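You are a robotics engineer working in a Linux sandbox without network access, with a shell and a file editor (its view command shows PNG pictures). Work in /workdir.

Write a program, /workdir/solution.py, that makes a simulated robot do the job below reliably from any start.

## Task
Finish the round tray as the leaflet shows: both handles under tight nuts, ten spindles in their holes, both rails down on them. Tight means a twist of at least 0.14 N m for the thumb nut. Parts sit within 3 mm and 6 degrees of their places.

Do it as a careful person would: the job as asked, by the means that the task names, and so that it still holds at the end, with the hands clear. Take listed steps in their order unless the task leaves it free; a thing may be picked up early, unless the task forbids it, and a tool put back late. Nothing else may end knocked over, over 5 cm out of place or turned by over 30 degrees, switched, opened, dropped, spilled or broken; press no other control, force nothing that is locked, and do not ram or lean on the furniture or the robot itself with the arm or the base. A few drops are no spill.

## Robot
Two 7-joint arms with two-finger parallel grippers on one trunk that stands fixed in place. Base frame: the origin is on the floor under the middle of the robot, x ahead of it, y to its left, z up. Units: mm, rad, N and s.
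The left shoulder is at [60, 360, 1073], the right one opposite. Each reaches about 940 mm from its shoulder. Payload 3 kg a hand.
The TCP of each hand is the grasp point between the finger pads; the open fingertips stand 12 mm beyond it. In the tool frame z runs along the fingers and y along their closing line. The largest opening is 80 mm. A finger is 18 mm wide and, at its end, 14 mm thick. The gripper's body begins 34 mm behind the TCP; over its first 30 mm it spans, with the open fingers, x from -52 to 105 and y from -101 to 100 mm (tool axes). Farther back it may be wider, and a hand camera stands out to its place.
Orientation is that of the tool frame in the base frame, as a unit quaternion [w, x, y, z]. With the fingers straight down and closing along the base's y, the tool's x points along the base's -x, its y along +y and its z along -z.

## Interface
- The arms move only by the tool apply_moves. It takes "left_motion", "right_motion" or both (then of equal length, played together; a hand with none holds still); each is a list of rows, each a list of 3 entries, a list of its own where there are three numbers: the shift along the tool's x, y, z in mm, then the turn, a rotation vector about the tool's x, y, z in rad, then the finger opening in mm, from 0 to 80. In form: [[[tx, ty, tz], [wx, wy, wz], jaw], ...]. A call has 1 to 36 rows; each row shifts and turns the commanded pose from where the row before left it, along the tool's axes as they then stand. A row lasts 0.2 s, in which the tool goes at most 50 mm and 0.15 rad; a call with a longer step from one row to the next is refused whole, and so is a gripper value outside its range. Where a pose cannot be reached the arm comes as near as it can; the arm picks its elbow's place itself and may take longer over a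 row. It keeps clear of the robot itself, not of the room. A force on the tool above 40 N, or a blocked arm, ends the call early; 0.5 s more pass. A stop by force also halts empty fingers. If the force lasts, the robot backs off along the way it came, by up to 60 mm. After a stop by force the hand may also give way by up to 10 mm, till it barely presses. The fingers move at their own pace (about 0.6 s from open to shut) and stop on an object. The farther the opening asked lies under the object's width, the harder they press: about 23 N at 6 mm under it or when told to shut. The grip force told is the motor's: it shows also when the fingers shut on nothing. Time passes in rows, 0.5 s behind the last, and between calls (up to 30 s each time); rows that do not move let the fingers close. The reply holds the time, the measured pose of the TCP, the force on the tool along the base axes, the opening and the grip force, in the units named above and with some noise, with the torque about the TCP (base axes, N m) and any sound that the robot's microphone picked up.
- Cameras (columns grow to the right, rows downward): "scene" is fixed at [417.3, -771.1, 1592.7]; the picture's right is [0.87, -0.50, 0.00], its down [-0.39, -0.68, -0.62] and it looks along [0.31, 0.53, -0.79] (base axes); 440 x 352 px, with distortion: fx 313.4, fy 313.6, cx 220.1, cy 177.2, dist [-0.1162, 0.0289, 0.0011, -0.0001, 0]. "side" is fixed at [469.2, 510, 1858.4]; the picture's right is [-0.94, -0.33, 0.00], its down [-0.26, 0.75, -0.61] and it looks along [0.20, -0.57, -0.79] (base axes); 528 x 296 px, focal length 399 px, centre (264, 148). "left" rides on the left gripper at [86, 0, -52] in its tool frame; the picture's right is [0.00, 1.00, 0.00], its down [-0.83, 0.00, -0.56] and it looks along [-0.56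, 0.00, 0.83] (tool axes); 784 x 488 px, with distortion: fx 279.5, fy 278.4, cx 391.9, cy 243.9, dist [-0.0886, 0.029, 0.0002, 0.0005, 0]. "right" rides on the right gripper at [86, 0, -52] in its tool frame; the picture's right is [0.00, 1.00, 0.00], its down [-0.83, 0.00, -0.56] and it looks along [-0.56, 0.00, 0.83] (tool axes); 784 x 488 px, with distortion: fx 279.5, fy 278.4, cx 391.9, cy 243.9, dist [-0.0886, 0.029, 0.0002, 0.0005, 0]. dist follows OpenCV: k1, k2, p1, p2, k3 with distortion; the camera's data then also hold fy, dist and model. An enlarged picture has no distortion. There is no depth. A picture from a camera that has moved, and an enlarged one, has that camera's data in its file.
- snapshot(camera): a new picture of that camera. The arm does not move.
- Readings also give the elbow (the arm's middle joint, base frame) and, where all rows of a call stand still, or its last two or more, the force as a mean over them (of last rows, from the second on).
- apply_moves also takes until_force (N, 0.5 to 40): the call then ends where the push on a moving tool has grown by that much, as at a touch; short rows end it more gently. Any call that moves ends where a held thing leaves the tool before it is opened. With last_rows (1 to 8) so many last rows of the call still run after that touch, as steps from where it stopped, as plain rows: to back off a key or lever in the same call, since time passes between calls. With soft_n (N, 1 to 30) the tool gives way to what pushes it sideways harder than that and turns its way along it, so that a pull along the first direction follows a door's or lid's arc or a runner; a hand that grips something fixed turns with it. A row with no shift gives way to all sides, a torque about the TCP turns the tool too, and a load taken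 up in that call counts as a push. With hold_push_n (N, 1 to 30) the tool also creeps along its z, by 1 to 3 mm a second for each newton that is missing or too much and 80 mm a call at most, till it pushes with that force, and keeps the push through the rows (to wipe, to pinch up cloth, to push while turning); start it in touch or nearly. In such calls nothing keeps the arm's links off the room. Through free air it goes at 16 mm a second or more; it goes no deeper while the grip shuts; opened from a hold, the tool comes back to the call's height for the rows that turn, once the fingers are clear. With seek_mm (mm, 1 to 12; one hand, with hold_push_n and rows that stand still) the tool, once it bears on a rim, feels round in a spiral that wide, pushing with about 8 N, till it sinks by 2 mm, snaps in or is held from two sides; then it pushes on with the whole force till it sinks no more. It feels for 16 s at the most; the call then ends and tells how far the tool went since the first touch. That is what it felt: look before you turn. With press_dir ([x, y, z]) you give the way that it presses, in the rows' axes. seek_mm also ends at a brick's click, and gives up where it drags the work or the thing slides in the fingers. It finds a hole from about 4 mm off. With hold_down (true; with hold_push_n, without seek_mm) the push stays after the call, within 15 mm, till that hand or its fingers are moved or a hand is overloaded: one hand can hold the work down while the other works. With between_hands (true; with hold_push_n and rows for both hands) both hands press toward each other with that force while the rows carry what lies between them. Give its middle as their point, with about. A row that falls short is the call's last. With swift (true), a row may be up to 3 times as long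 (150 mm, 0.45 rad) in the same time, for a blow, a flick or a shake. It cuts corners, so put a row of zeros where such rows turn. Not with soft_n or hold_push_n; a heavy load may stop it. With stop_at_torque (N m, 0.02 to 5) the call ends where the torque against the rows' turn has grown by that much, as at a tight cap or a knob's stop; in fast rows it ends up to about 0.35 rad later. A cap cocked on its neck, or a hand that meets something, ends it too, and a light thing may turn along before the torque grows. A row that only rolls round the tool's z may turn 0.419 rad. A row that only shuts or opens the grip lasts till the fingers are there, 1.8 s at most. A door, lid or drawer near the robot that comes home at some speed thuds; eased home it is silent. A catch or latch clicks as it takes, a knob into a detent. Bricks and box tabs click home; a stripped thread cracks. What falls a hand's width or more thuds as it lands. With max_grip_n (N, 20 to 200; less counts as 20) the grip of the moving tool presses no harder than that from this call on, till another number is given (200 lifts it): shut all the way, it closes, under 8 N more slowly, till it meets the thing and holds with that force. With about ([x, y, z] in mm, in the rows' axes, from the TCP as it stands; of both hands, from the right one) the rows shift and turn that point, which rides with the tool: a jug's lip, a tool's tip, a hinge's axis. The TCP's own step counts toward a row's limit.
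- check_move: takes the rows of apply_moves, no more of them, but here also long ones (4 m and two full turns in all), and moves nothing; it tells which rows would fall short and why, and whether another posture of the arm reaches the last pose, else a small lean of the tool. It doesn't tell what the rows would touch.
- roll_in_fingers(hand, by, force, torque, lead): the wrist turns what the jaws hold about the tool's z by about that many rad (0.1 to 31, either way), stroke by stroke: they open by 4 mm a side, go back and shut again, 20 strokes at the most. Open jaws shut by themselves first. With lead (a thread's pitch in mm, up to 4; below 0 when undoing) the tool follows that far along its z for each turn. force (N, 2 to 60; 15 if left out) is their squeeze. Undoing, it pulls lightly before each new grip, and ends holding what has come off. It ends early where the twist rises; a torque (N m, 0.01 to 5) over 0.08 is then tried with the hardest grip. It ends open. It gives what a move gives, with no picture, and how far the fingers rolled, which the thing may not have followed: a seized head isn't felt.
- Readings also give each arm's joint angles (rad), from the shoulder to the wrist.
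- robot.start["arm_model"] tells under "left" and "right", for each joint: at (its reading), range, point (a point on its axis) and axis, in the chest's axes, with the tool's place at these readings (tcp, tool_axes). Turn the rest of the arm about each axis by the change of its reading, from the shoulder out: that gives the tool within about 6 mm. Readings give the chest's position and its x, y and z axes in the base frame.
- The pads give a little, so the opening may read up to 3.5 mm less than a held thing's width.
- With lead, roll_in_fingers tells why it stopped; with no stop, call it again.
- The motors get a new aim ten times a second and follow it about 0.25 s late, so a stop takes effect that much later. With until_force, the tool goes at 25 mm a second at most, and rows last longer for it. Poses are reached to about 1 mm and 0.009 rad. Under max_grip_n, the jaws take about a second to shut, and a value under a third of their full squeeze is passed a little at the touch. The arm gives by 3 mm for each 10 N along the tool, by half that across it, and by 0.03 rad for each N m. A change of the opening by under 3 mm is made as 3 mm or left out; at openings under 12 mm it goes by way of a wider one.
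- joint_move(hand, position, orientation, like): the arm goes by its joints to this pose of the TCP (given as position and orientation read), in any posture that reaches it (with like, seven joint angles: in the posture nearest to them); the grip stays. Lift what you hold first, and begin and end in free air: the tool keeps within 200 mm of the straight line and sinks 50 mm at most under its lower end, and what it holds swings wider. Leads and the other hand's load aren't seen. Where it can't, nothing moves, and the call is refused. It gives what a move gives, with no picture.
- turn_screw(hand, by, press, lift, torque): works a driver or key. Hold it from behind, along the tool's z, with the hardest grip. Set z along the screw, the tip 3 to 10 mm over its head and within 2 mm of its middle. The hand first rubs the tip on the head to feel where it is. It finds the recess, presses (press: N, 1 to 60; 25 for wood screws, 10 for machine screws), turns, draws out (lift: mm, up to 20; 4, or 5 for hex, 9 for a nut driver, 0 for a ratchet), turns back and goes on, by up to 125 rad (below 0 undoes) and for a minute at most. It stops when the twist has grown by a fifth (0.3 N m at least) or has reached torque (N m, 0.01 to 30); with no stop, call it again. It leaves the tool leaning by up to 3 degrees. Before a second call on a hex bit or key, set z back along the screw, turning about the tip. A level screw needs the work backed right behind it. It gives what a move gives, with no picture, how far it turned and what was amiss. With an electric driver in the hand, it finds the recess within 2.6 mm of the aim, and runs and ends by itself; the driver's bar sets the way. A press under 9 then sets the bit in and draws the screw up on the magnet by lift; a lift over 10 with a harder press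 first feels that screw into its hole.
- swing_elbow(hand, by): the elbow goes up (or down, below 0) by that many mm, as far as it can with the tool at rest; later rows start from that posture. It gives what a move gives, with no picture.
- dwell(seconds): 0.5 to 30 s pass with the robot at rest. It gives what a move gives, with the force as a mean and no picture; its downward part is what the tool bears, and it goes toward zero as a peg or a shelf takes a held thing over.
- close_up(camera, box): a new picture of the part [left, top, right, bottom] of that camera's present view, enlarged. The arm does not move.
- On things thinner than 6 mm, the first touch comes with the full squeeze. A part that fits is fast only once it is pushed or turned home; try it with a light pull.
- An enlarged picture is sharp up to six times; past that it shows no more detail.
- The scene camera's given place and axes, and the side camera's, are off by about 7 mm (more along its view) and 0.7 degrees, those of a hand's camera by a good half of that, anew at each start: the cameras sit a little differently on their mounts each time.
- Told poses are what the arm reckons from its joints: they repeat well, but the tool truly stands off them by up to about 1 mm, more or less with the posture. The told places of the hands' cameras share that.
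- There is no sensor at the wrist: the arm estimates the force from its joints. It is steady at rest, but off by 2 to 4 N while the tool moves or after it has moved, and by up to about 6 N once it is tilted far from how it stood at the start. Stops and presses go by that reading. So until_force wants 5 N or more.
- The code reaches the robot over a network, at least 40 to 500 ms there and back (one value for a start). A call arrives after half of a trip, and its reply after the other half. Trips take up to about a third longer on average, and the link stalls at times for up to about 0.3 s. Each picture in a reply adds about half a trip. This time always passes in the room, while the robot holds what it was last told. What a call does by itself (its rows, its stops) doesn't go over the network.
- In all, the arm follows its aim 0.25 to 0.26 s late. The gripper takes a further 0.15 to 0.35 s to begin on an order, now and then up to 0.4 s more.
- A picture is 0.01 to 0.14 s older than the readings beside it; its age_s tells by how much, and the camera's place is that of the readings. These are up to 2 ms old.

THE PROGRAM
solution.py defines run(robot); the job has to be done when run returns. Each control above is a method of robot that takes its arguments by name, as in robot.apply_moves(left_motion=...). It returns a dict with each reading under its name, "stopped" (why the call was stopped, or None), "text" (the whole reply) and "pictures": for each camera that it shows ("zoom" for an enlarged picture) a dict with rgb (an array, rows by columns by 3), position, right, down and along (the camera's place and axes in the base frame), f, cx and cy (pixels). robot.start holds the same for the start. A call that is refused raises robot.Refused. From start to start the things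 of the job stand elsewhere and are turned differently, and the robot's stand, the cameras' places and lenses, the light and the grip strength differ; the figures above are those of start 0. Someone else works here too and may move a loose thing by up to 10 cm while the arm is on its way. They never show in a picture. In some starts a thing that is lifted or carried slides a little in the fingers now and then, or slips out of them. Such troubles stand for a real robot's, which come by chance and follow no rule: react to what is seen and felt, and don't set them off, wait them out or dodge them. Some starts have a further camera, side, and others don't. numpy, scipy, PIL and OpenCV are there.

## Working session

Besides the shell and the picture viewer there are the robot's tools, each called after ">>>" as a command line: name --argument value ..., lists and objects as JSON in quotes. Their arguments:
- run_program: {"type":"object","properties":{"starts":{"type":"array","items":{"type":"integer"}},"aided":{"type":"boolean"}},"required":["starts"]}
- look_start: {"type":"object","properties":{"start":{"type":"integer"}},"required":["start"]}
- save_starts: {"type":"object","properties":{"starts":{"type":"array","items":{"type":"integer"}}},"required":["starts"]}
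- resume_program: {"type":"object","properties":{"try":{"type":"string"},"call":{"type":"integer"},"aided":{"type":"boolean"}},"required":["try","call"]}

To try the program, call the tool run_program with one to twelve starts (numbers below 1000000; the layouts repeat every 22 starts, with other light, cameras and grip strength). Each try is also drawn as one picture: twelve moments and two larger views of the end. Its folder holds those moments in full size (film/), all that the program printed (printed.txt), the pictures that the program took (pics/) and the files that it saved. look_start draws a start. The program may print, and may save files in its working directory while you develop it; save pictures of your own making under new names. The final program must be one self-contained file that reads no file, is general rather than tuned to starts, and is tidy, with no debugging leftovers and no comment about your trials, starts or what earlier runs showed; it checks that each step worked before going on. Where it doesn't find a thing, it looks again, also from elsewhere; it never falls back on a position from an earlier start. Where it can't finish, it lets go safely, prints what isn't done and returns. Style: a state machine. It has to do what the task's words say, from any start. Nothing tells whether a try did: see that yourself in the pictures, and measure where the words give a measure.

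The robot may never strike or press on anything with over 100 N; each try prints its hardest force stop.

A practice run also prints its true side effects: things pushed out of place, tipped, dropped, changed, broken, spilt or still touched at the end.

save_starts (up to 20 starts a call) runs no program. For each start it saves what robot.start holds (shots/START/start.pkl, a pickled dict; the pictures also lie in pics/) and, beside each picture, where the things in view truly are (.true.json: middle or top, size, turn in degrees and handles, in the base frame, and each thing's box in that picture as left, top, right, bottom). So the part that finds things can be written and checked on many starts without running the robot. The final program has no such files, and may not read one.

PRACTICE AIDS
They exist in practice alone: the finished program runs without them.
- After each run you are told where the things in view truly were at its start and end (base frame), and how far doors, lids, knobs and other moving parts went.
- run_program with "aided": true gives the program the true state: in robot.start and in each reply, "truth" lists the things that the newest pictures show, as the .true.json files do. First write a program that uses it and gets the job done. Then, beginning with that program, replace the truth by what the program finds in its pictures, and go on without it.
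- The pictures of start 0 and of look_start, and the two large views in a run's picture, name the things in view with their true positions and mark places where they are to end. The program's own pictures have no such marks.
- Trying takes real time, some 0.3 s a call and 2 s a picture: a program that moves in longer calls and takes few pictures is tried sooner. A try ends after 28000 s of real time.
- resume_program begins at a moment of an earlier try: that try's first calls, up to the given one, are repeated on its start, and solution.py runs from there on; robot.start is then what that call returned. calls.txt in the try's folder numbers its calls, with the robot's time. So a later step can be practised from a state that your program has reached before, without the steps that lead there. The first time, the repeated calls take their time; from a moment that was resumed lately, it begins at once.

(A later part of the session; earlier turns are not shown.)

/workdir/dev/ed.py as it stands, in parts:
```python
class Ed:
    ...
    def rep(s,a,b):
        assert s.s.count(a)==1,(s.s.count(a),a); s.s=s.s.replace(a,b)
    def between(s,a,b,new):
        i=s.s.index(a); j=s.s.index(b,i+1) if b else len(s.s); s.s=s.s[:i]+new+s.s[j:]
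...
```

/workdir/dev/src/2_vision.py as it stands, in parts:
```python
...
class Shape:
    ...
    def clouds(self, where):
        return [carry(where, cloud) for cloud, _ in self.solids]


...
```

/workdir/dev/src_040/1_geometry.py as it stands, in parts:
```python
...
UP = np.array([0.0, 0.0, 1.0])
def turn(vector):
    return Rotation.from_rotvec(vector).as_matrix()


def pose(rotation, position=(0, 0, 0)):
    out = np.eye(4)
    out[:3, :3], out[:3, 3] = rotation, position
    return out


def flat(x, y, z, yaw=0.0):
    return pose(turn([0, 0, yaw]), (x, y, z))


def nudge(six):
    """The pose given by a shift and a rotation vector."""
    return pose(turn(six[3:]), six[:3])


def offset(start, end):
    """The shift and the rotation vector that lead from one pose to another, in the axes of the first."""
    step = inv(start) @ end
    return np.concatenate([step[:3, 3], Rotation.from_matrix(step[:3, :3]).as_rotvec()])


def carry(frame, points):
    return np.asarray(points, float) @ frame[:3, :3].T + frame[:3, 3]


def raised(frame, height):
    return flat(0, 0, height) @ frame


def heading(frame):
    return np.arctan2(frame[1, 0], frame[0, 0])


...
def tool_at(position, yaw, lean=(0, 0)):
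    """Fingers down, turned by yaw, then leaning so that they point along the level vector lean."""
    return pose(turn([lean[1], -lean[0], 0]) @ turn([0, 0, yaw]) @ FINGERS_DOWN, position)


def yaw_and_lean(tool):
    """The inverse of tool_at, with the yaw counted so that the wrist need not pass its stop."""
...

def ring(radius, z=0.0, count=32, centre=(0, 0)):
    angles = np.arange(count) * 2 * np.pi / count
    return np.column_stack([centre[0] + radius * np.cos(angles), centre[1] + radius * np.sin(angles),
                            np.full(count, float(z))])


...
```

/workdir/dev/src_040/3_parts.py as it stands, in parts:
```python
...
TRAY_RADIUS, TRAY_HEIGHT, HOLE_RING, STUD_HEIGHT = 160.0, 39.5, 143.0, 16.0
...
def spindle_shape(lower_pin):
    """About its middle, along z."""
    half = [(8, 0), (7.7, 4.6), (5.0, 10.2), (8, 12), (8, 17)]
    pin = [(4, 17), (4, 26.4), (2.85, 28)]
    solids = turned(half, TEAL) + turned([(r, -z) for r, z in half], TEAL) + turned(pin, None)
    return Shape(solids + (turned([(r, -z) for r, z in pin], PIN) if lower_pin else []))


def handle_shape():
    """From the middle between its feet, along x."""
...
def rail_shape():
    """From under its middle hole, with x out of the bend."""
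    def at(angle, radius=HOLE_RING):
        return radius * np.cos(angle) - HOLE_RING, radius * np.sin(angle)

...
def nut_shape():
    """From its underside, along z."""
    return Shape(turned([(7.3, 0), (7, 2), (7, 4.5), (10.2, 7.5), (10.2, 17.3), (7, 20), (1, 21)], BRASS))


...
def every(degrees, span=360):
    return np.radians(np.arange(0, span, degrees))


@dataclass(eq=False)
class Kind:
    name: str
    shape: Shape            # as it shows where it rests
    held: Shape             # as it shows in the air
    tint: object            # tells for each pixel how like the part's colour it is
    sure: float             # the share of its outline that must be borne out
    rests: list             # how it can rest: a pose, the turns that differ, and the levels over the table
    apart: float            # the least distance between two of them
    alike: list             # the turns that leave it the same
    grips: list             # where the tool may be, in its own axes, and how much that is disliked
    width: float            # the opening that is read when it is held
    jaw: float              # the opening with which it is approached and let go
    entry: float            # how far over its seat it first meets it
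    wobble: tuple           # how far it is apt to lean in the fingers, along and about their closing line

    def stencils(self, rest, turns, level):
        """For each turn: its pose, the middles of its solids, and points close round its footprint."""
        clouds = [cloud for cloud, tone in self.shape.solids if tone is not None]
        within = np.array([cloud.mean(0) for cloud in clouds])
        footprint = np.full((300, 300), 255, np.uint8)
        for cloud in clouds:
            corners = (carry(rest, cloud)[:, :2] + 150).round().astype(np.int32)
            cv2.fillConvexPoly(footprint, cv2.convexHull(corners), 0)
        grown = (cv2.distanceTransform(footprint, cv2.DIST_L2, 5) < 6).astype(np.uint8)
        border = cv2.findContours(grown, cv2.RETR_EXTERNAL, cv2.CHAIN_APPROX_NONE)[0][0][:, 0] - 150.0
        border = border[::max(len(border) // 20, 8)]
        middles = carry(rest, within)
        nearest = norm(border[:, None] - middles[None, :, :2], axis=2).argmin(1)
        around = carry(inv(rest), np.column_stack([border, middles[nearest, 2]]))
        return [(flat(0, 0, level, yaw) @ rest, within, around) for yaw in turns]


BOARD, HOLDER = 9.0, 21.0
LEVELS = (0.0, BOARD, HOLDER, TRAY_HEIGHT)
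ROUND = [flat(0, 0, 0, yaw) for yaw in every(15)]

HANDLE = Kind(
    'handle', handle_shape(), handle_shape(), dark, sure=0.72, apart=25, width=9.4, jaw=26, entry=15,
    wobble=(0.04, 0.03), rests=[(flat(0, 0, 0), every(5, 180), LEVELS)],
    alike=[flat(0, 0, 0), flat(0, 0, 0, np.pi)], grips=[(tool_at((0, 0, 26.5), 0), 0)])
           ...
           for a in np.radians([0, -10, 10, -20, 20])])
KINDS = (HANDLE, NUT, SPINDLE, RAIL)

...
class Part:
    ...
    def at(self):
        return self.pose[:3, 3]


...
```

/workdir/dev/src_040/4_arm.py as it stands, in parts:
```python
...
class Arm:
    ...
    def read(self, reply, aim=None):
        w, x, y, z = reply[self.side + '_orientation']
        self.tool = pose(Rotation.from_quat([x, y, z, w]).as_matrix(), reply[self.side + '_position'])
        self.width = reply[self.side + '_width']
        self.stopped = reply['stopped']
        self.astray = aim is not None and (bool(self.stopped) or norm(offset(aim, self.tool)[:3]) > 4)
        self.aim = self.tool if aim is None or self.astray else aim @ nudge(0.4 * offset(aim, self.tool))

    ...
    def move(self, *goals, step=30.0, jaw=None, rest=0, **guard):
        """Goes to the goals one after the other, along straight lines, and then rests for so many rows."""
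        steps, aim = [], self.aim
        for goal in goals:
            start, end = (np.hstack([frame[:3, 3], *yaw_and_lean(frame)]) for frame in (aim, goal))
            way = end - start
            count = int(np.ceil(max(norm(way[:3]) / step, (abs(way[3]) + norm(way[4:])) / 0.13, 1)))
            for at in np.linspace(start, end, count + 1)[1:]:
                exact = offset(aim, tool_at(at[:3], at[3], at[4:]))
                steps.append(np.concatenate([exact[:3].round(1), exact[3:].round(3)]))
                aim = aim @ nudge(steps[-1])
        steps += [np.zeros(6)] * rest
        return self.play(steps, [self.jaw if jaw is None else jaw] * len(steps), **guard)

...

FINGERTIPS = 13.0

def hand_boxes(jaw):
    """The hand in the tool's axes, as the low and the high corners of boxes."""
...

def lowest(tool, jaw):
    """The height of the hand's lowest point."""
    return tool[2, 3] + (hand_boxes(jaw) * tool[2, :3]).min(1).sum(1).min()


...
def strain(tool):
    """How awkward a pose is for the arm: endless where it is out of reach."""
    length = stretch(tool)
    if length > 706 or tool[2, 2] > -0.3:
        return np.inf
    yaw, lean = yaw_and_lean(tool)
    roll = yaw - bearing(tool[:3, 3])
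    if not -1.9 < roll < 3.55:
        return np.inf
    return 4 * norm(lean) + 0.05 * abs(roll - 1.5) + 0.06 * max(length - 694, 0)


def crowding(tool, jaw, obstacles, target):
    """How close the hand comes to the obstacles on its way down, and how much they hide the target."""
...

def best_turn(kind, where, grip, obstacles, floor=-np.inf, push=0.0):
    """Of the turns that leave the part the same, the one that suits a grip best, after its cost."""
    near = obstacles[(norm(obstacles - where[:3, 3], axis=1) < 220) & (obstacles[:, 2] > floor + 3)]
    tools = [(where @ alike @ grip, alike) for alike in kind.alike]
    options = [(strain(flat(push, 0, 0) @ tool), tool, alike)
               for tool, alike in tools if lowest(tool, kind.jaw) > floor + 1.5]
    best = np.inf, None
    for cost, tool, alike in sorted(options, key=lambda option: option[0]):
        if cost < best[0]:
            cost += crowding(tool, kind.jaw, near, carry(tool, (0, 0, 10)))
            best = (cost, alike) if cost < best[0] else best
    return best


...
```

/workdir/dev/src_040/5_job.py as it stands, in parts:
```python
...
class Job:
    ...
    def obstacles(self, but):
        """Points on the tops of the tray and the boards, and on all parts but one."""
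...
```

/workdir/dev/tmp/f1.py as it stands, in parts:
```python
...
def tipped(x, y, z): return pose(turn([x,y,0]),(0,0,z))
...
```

View /tmp/a.png

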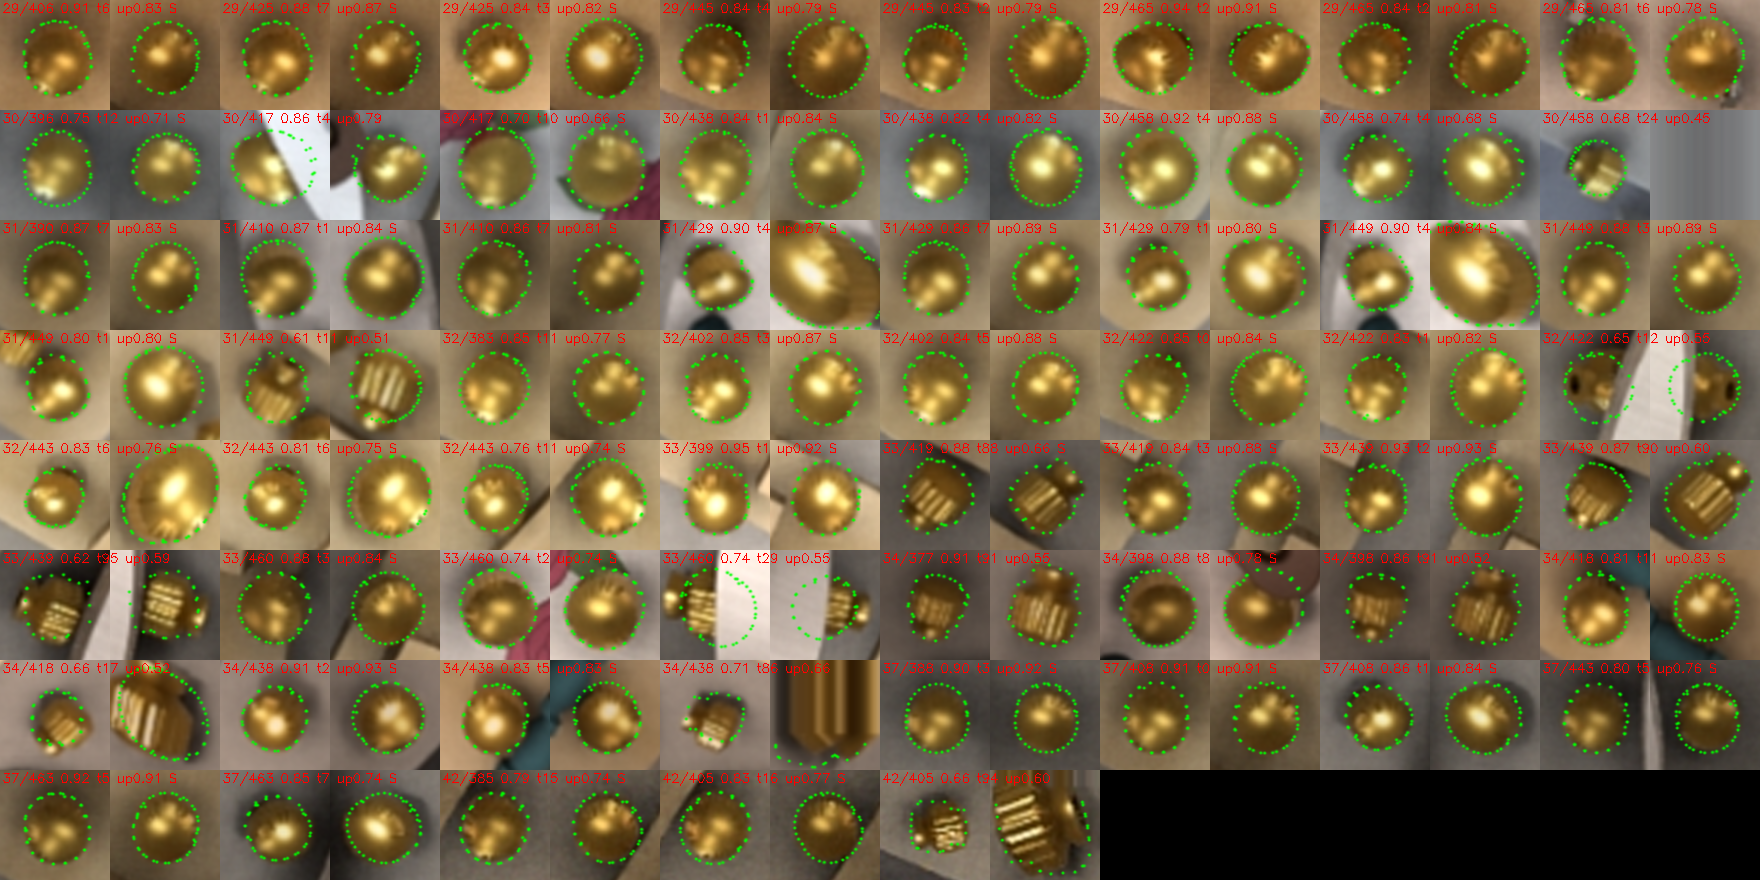

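```bash
cd /workdir; python3 - <<'E'
exec(open('/workdir/dev/ed.py').read())
with Ed('src/1_geometry.py') as e:
    e.rep('''def ring(radius,''','''def between(start, end, step):
    """The poses of the tool on the straight way from one to another, a row apart."""
    first, last = (np.hstack([frame[:3, 3], *yaw_and_lean(frame)]) for frame in (start, end))
    way = last - first
    count = int(np.ceil(max(norm(way[:3]) / step, (abs(way[3]) + norm(way[4:])) / 0.13, 1) - 1e-6))
    return [tool_at(at[:3], at[3], at[4:]) for at in np.linspace(first, last, count + 1)[1:]]


def backed(tool, distance):
    """The tool, drawn back as steeply as it can be without moving along its closing line."""
    way = UP - tool[2, 1] * tool[:3, 1]
    return flat(*distance * way / norm(way)) @ tool


def ring(radius,''')
    e.rep('''def heading(frame):''','''def swung(frame, vector, point):
    """The pose, turned by a rotation vector about a point."""
    return pose(turn(vector), point) @ flat(*-point) @ frame


def tilt(frame):
    return np.arccos(np.clip(frame[2, 2], -1, 1))


def heading(frame):''')
with Ed('src/3_parts.py') as e:
    e.between('''@dataclass(eq=False)
class Kind:''','''    def stencils(''','''@dataclass(eq=False)
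class Grip:
    tool: np.ndarray        # in the part's axes
    width: float            # the opening that is read when it holds
    jaw: float              # the opening with which the part is approached and let go
    dislike: float


def pinches(middle, pitches, width, jaw, dislike=0.0, pad=(0, 0)):
    """Grips that pitch about the closing line of a tool's pose, and hold with that point (x, z) of the pads."""
    return [Grip(middle @ nudge([0, 0, 0, 0, pitch, 0]) @ flat(-pad[0], 0, -pad[1]), width, jaw, dislike)
            for pitch in pitches]


@dataclass(eq=False)
class Kind:
    name: str
    shape: Shape            # as it shows where it rests
    held: Shape             # as it shows in the air
    tint: object            # tells for each pixel how like the part's colour it is
    sure: float             # the share of its outline that must be borne out
    rest: tuple             # how it is laid out: a pose, the turns that differ, and the levels over the table
    tumbles: list           # the same for the ways in which it may lie after a fall
    apart: float            # the least distance between two of them
    alike: list             # the turns that leave it the same
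    grips: list             # those for taking it as it is laid out
    rescues: list           # those for taking it after a fall
    stances: list           # the tilts at which it may be set down, each with a slack; the upright one first
    entry: float            # how far over its seat it first meets it
    wobble: tuple           # how far it is apt to lean in the fingers, along and about their closing line

    def middle(self, where):
        points = np.vstack(self.held.clouds(where))
        return (points.min(0) + points.max(0)) / 2

    def bottom(self, where):
        return np.vstack(self.held.clouds(where))[:, 2].min()

''')
    e.between('''BOARD, HOLDER = 9.0, 21.0''','''KINDS = (''','''def tipped(about_x, about_y, height):
    return pose(turn([about_x, about_y, 0]), (0, 0, height))


BOARD, HOLDER = 9.0, 21.0
LEVELS, ANY_LEVEL = (0.0, BOARD, HOLDER, TRAY_HEIGHT), np.arange(0, 55, 7)
ROUND = [flat(0, 0, 0, yaw) for yaw in every(15)]
NUT_WIDTH, NUT_JAW = 19.3, 31.0
SLIGHT, STEEP = sorted(np.arange(-11, 12) * 0.06, key=abs), np.arange(-22, 23) * 0.08
ENDWISE = tipped(np.pi / 2, 0, 0)

HANDLE = Kind(
    'handle', handle_shape(), handle_shape(), dark, sure=0.72, apart=25, entry=15, wobble=(0.04, 0.03),
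    rest=(flat(0, 0, 0), every(5, 180), LEVELS),
    tumbles=[(lying, every(8), ANY_LEVEL)
             for lying in (flat(0, 0, 0), tipped(0, 0.45, 20), tipped(0.6, 0, 6), tipped(1.75, 0, 10.9))],
    alike=[flat(0, 0, 0), flat(0, 0, 0, np.pi)],
    grips=pinches(tool_at((0, 0, 26.5), 0), SLIGHT, 9.4, 26),
    rescues=pinches(tool_at((0, 0, 19), np.pi / 2), STEEP[abs(STEEP) > 0.7], 77, 80, pad=(-5.5, 7.8))
    + [grip for roll in STEEP[::2]
       for grip in pinches(tool_at((0, 0, 33.3), 0, (0, roll)), (0, -0.3, 0.3), 9.4, 20, pad=(0, 10))],
    stances=[(0, 0.45), (1.75, 0.2)])
NUT = Kind(
    'nut', nut_shape(), nut_shape(), brass, sure=0.65, apart=18, entry=4.8, wobble=(0.005, 0.015),
    rest=(flat(0, 0, 0), [0], LEVELS),
    tumbles=[(flat(0, 0, 0), [0], LEVELS), (tipped(np.pi / 2, 0, 10.2), every(30), LEVELS)],
    alike=ROUND,
    grips=pinches(tool_at((0, 0, 17), 0), SLIGHT, NUT_WIDTH, NUT_JAW),
    rescues=pinches(tool_at((0, 0, 14), 0), STEEP, NUT_WIDTH, NUT_JAW, pad=(-3, 8))
    + pinches(raised(ENDWISE, 10.5), [0], 20.3, NUT_JAW, pad=(0, 8)),
    stances=[(0, 0.27), (np.pi / 2, 0.1)])
SPINDLE = Kind(
    'spindle', spindle_shape(False), spindle_shape(True), teal, sure=0.75, apart=15, entry=11, wobble=(0.005, 0.06),
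    rest=(flat(0, 0, 17), [0], [HOLDER]),
    tumbles=[(flat(0, 0, 17), [0], ANY_LEVEL), (tipped(np.pi / 2, 0, 8), every(15, 180), ANY_LEVEL)],
    alike=ROUND + [alike @ tipped(np.pi, 0, 0) for alike in ROUND],
    grips=pinches(tool_at((0, 0, 12), 0), SLIGHT, 15.1, 28),
    rescues=pinches(tool_at((0, 0, 10), 0), STEEP, 15.1, 28, pad=(-5.5, 7.8))
    + pinches(ENDWISE, [0], 55.3, 68, pad=(-5.5, 7.8)),
    stances=[(0, 0), (np.pi / 2, 0.06)])
RAIL_GRIPS = [grip for a, side in product(np.radians([0, -10, 10, -20, 20]), (1, -1)) for grip in pinches(
    tool_at((HOLE_RING * (np.cos(a) - 1), HOLE_RING * np.sin(a), 15.5), a + side * np.pi / 2),
    SLIGHT, 20.2, 32, 2 * abs(a))]
RAIL = Kind(
    'rail', rail_shape(), rail_shape(), dark, sure=0.76, apart=22, entry=11, wobble=(0.007, 0.03),
    rest=(flat(0, 0, 0), every(4), LEVELS),
    tumbles=[(flat(0, 0, 0), every(6), np.arange(0, 92, 7))],
    alike=[flat(0, 0, 0)], grips=RAIL_GRIPS, rescues=[], stances=[(0, 0.06)])
''')
with Ed('src/4_arm.py') as e:
    e.between('''            start, end = (np.hstack([frame[:3, 3], *yaw_and_lean(frame)]) for frame in (aim, goal))''','''                steps.append(''','''            for waypoint in between(aim, goal, step):
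                exact = offset(aim, waypoint)
''')
    e.rep('''def lowest(tool, jaw):
    """The height of the hand's lowest point."""
    return tool[2, 3] + (hand_boxes(jaw) * tool[2, :3]).min(1).sum(1).min()''','''def lowest(tool, jaw, boxes=slice(None)):
    """The height of the hand's lowest point."""
    return tool[2, 3] + (hand_boxes(jaw)[boxes] * tool[2, :3]).min(1).sum(1).min()''')
    e.rep("FINGERTIPS = 13.0","FINGERTIPS, FINGERS = 13.0, slice(6)")
    e.rep("tool[2, 2] > -0.3","tool[2, 2] > -np.cos(1.0)")
    s=e.s if hasattr(e,'s') else None
s=open('/workdir/dev/src/4_arm.py').read()
s=s[:s.index('def best_turn(')]+'''@dataclass(eq=False)
class Plan:
    cost: float
    start: np.ndarray       # the part's pose, as the grip counts it
    grip: Grip
    seat: Seat = None       # the seat that it goes to, if any
    goal: np.ndarray = None     # its turn in that seat, or else the pose in which it is set down


class Planner:
    """Chooses how to take a part and to bring it somewhere. Where the tool has missed before, it goes unwillingly."""

    def __init__(self, part, obstacles, table, misses, push):
        self.part, self.kind = part, part.kind
        self.obstacles, self.table, self.misses, self.push = obstacles, table, misses, push

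    def best(self, poses, grip, floor, push=0.0, bound=np.inf):
        """The cost and the index of that pose of the part which suits a grip best."""
        distances = norm(self.obstacles - poses[0][:3, 3], axis=1)
        near = self.obstacles[(distances < 220) & ((self.obstacles[:, 2] > floor + 3) | (distances > 55))]
        options = [(strain(flat(push, 0, 0) @ tool), index, tool)
                   for index, tool in enumerate(where @ grip.tool for where in poses)
                   if lowest(tool, grip.jaw, FINGERS) > floor + 1.5 and lowest(tool, grip.jaw) > self.table + 1.5]
        best = bound, None
        for cost, index, tool in sorted(options):
            if cost < best[0]:
                cost += crowding(tool, grip.jaw, near, carry(tool, (0, 0, 10)))
                cost += 4 * sum(norm((tool - miss)[:3] * (1, 1, 1, 0.03)) < 0.7 for miss in self.misses)
                best = (cost, index) if cost < best[0] else best
        return best

    def taking(self, grip):
        starts = [self.part.pose @ alike for alike in self.kind.alike]
        cost, index = self.best(starts, grip, self.kind.bottom(self.part.pose), self.push)
        return Plan(cost + grip.dislike, None if index is None else starts[index], grip)

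    def seating(self, grips, tray, seats):
        """The best plan that ends in one of the seats; with none, the best that only takes hold."""
        best = Plan(np.inf, None, None)
        for grip in grips:
            lean = np.pi - tilt(grip.tool)
            plan = self.taking(grip) if lean < 1 and 4 * lean + grip.dislike < best.cost else best
            if not seats and plan.cost < best.cost:
                best = plan
            for seat in seats if plan.cost < best.cost else ():
                goals = [tray @ seat.place @ alike for alike in self.kind.alike]
                cost, index = self.best(goals, grip, -np.inf, bound=best.cost - plan.cost)
                if index is not None:
                    best = Plan(plan.cost + cost, plan.start, grip, seat, self.kind.alike[index])
        return None if best.grip is None else best

    def staging(self, spots):
        """The best plan that sets the part down on one of the spots, upright if that can be."""
        best = Plan(np.inf, None, None)
        for plan in sorted(map(self.taking, self.kind.grips + self.kind.rescues), key=lambda plan: plan.cost):
            for dislike, stance in self.stances(plan.grip) if plan.cost < best.cost else ():
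                for spot in spots if plan.cost + dislike < best.cost else ():
                    goals = [goal for yaw in every(30) if self.is_free(goal := flat(*spot, yaw) @ stance, spot)]
                    cost, index = self.best(goals, plan.grip, spot[2], bound=best.cost - plan.cost - dislike)
                    if index is not None:
                        best = Plan(plan.cost + dislike + cost, plan.start, plan.grip, None, goals[index])
        return None if best.grip is None else best

    def stances(self, grip):
        """The poses, over the origin, in which the part can be let go, each after how much that is disliked."""
        for lean in np.arange(-12, 13) * 0.08:
            where = tool_at((0, 0, 0), 0, (lean, 0)) @ inv(grip.tool)
            for rank, (angle, slack) in enumerate(self.kind.stances):
                if abs(tilt(where) - angle) < slack:
                    foot = (*self.kind.middle(where)[:2], self.kind.bottom(where))
                    yield 12 * rank + 6 * abs(tilt(where) - angle), flat(*np.negative(foot)) @ where

    def is_free(self, goal, spot):
        middles = carry(goal, [cloud.mean(0) for cloud, _ in self.kind.held.solids])
        standing = self.obstacles[self.obstacles[:, 2] > spot[2] + 2]
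        return norm(standing[:, None, :2] - middles[:, :2], axis=2).min(initial=50) > 24
'''
open('/workdir/dev/src/4_arm.py','w').write(s)
E
cat dev/ed.py
```

```text
class Ed:
    def __init__(s,name): s.p='/workdir/dev/'+name; s.s=open(s.p).read()
    def rep(s,a,b):
        assert s.s.count(a)==1,(s.s.count(a),a); s.s=s.s.replace(a,b)
    def between(s,a,b,new):
        i=s.s.index(a); j=s.s.index(b,i+1) if b else len(s.s); s.s=s.s[:i]+new+s.s[j:]
    def __enter__(s): return s
    def __exit__(s,t,*a):
        if t is None: open(s.p,'w').write(s.s)
```

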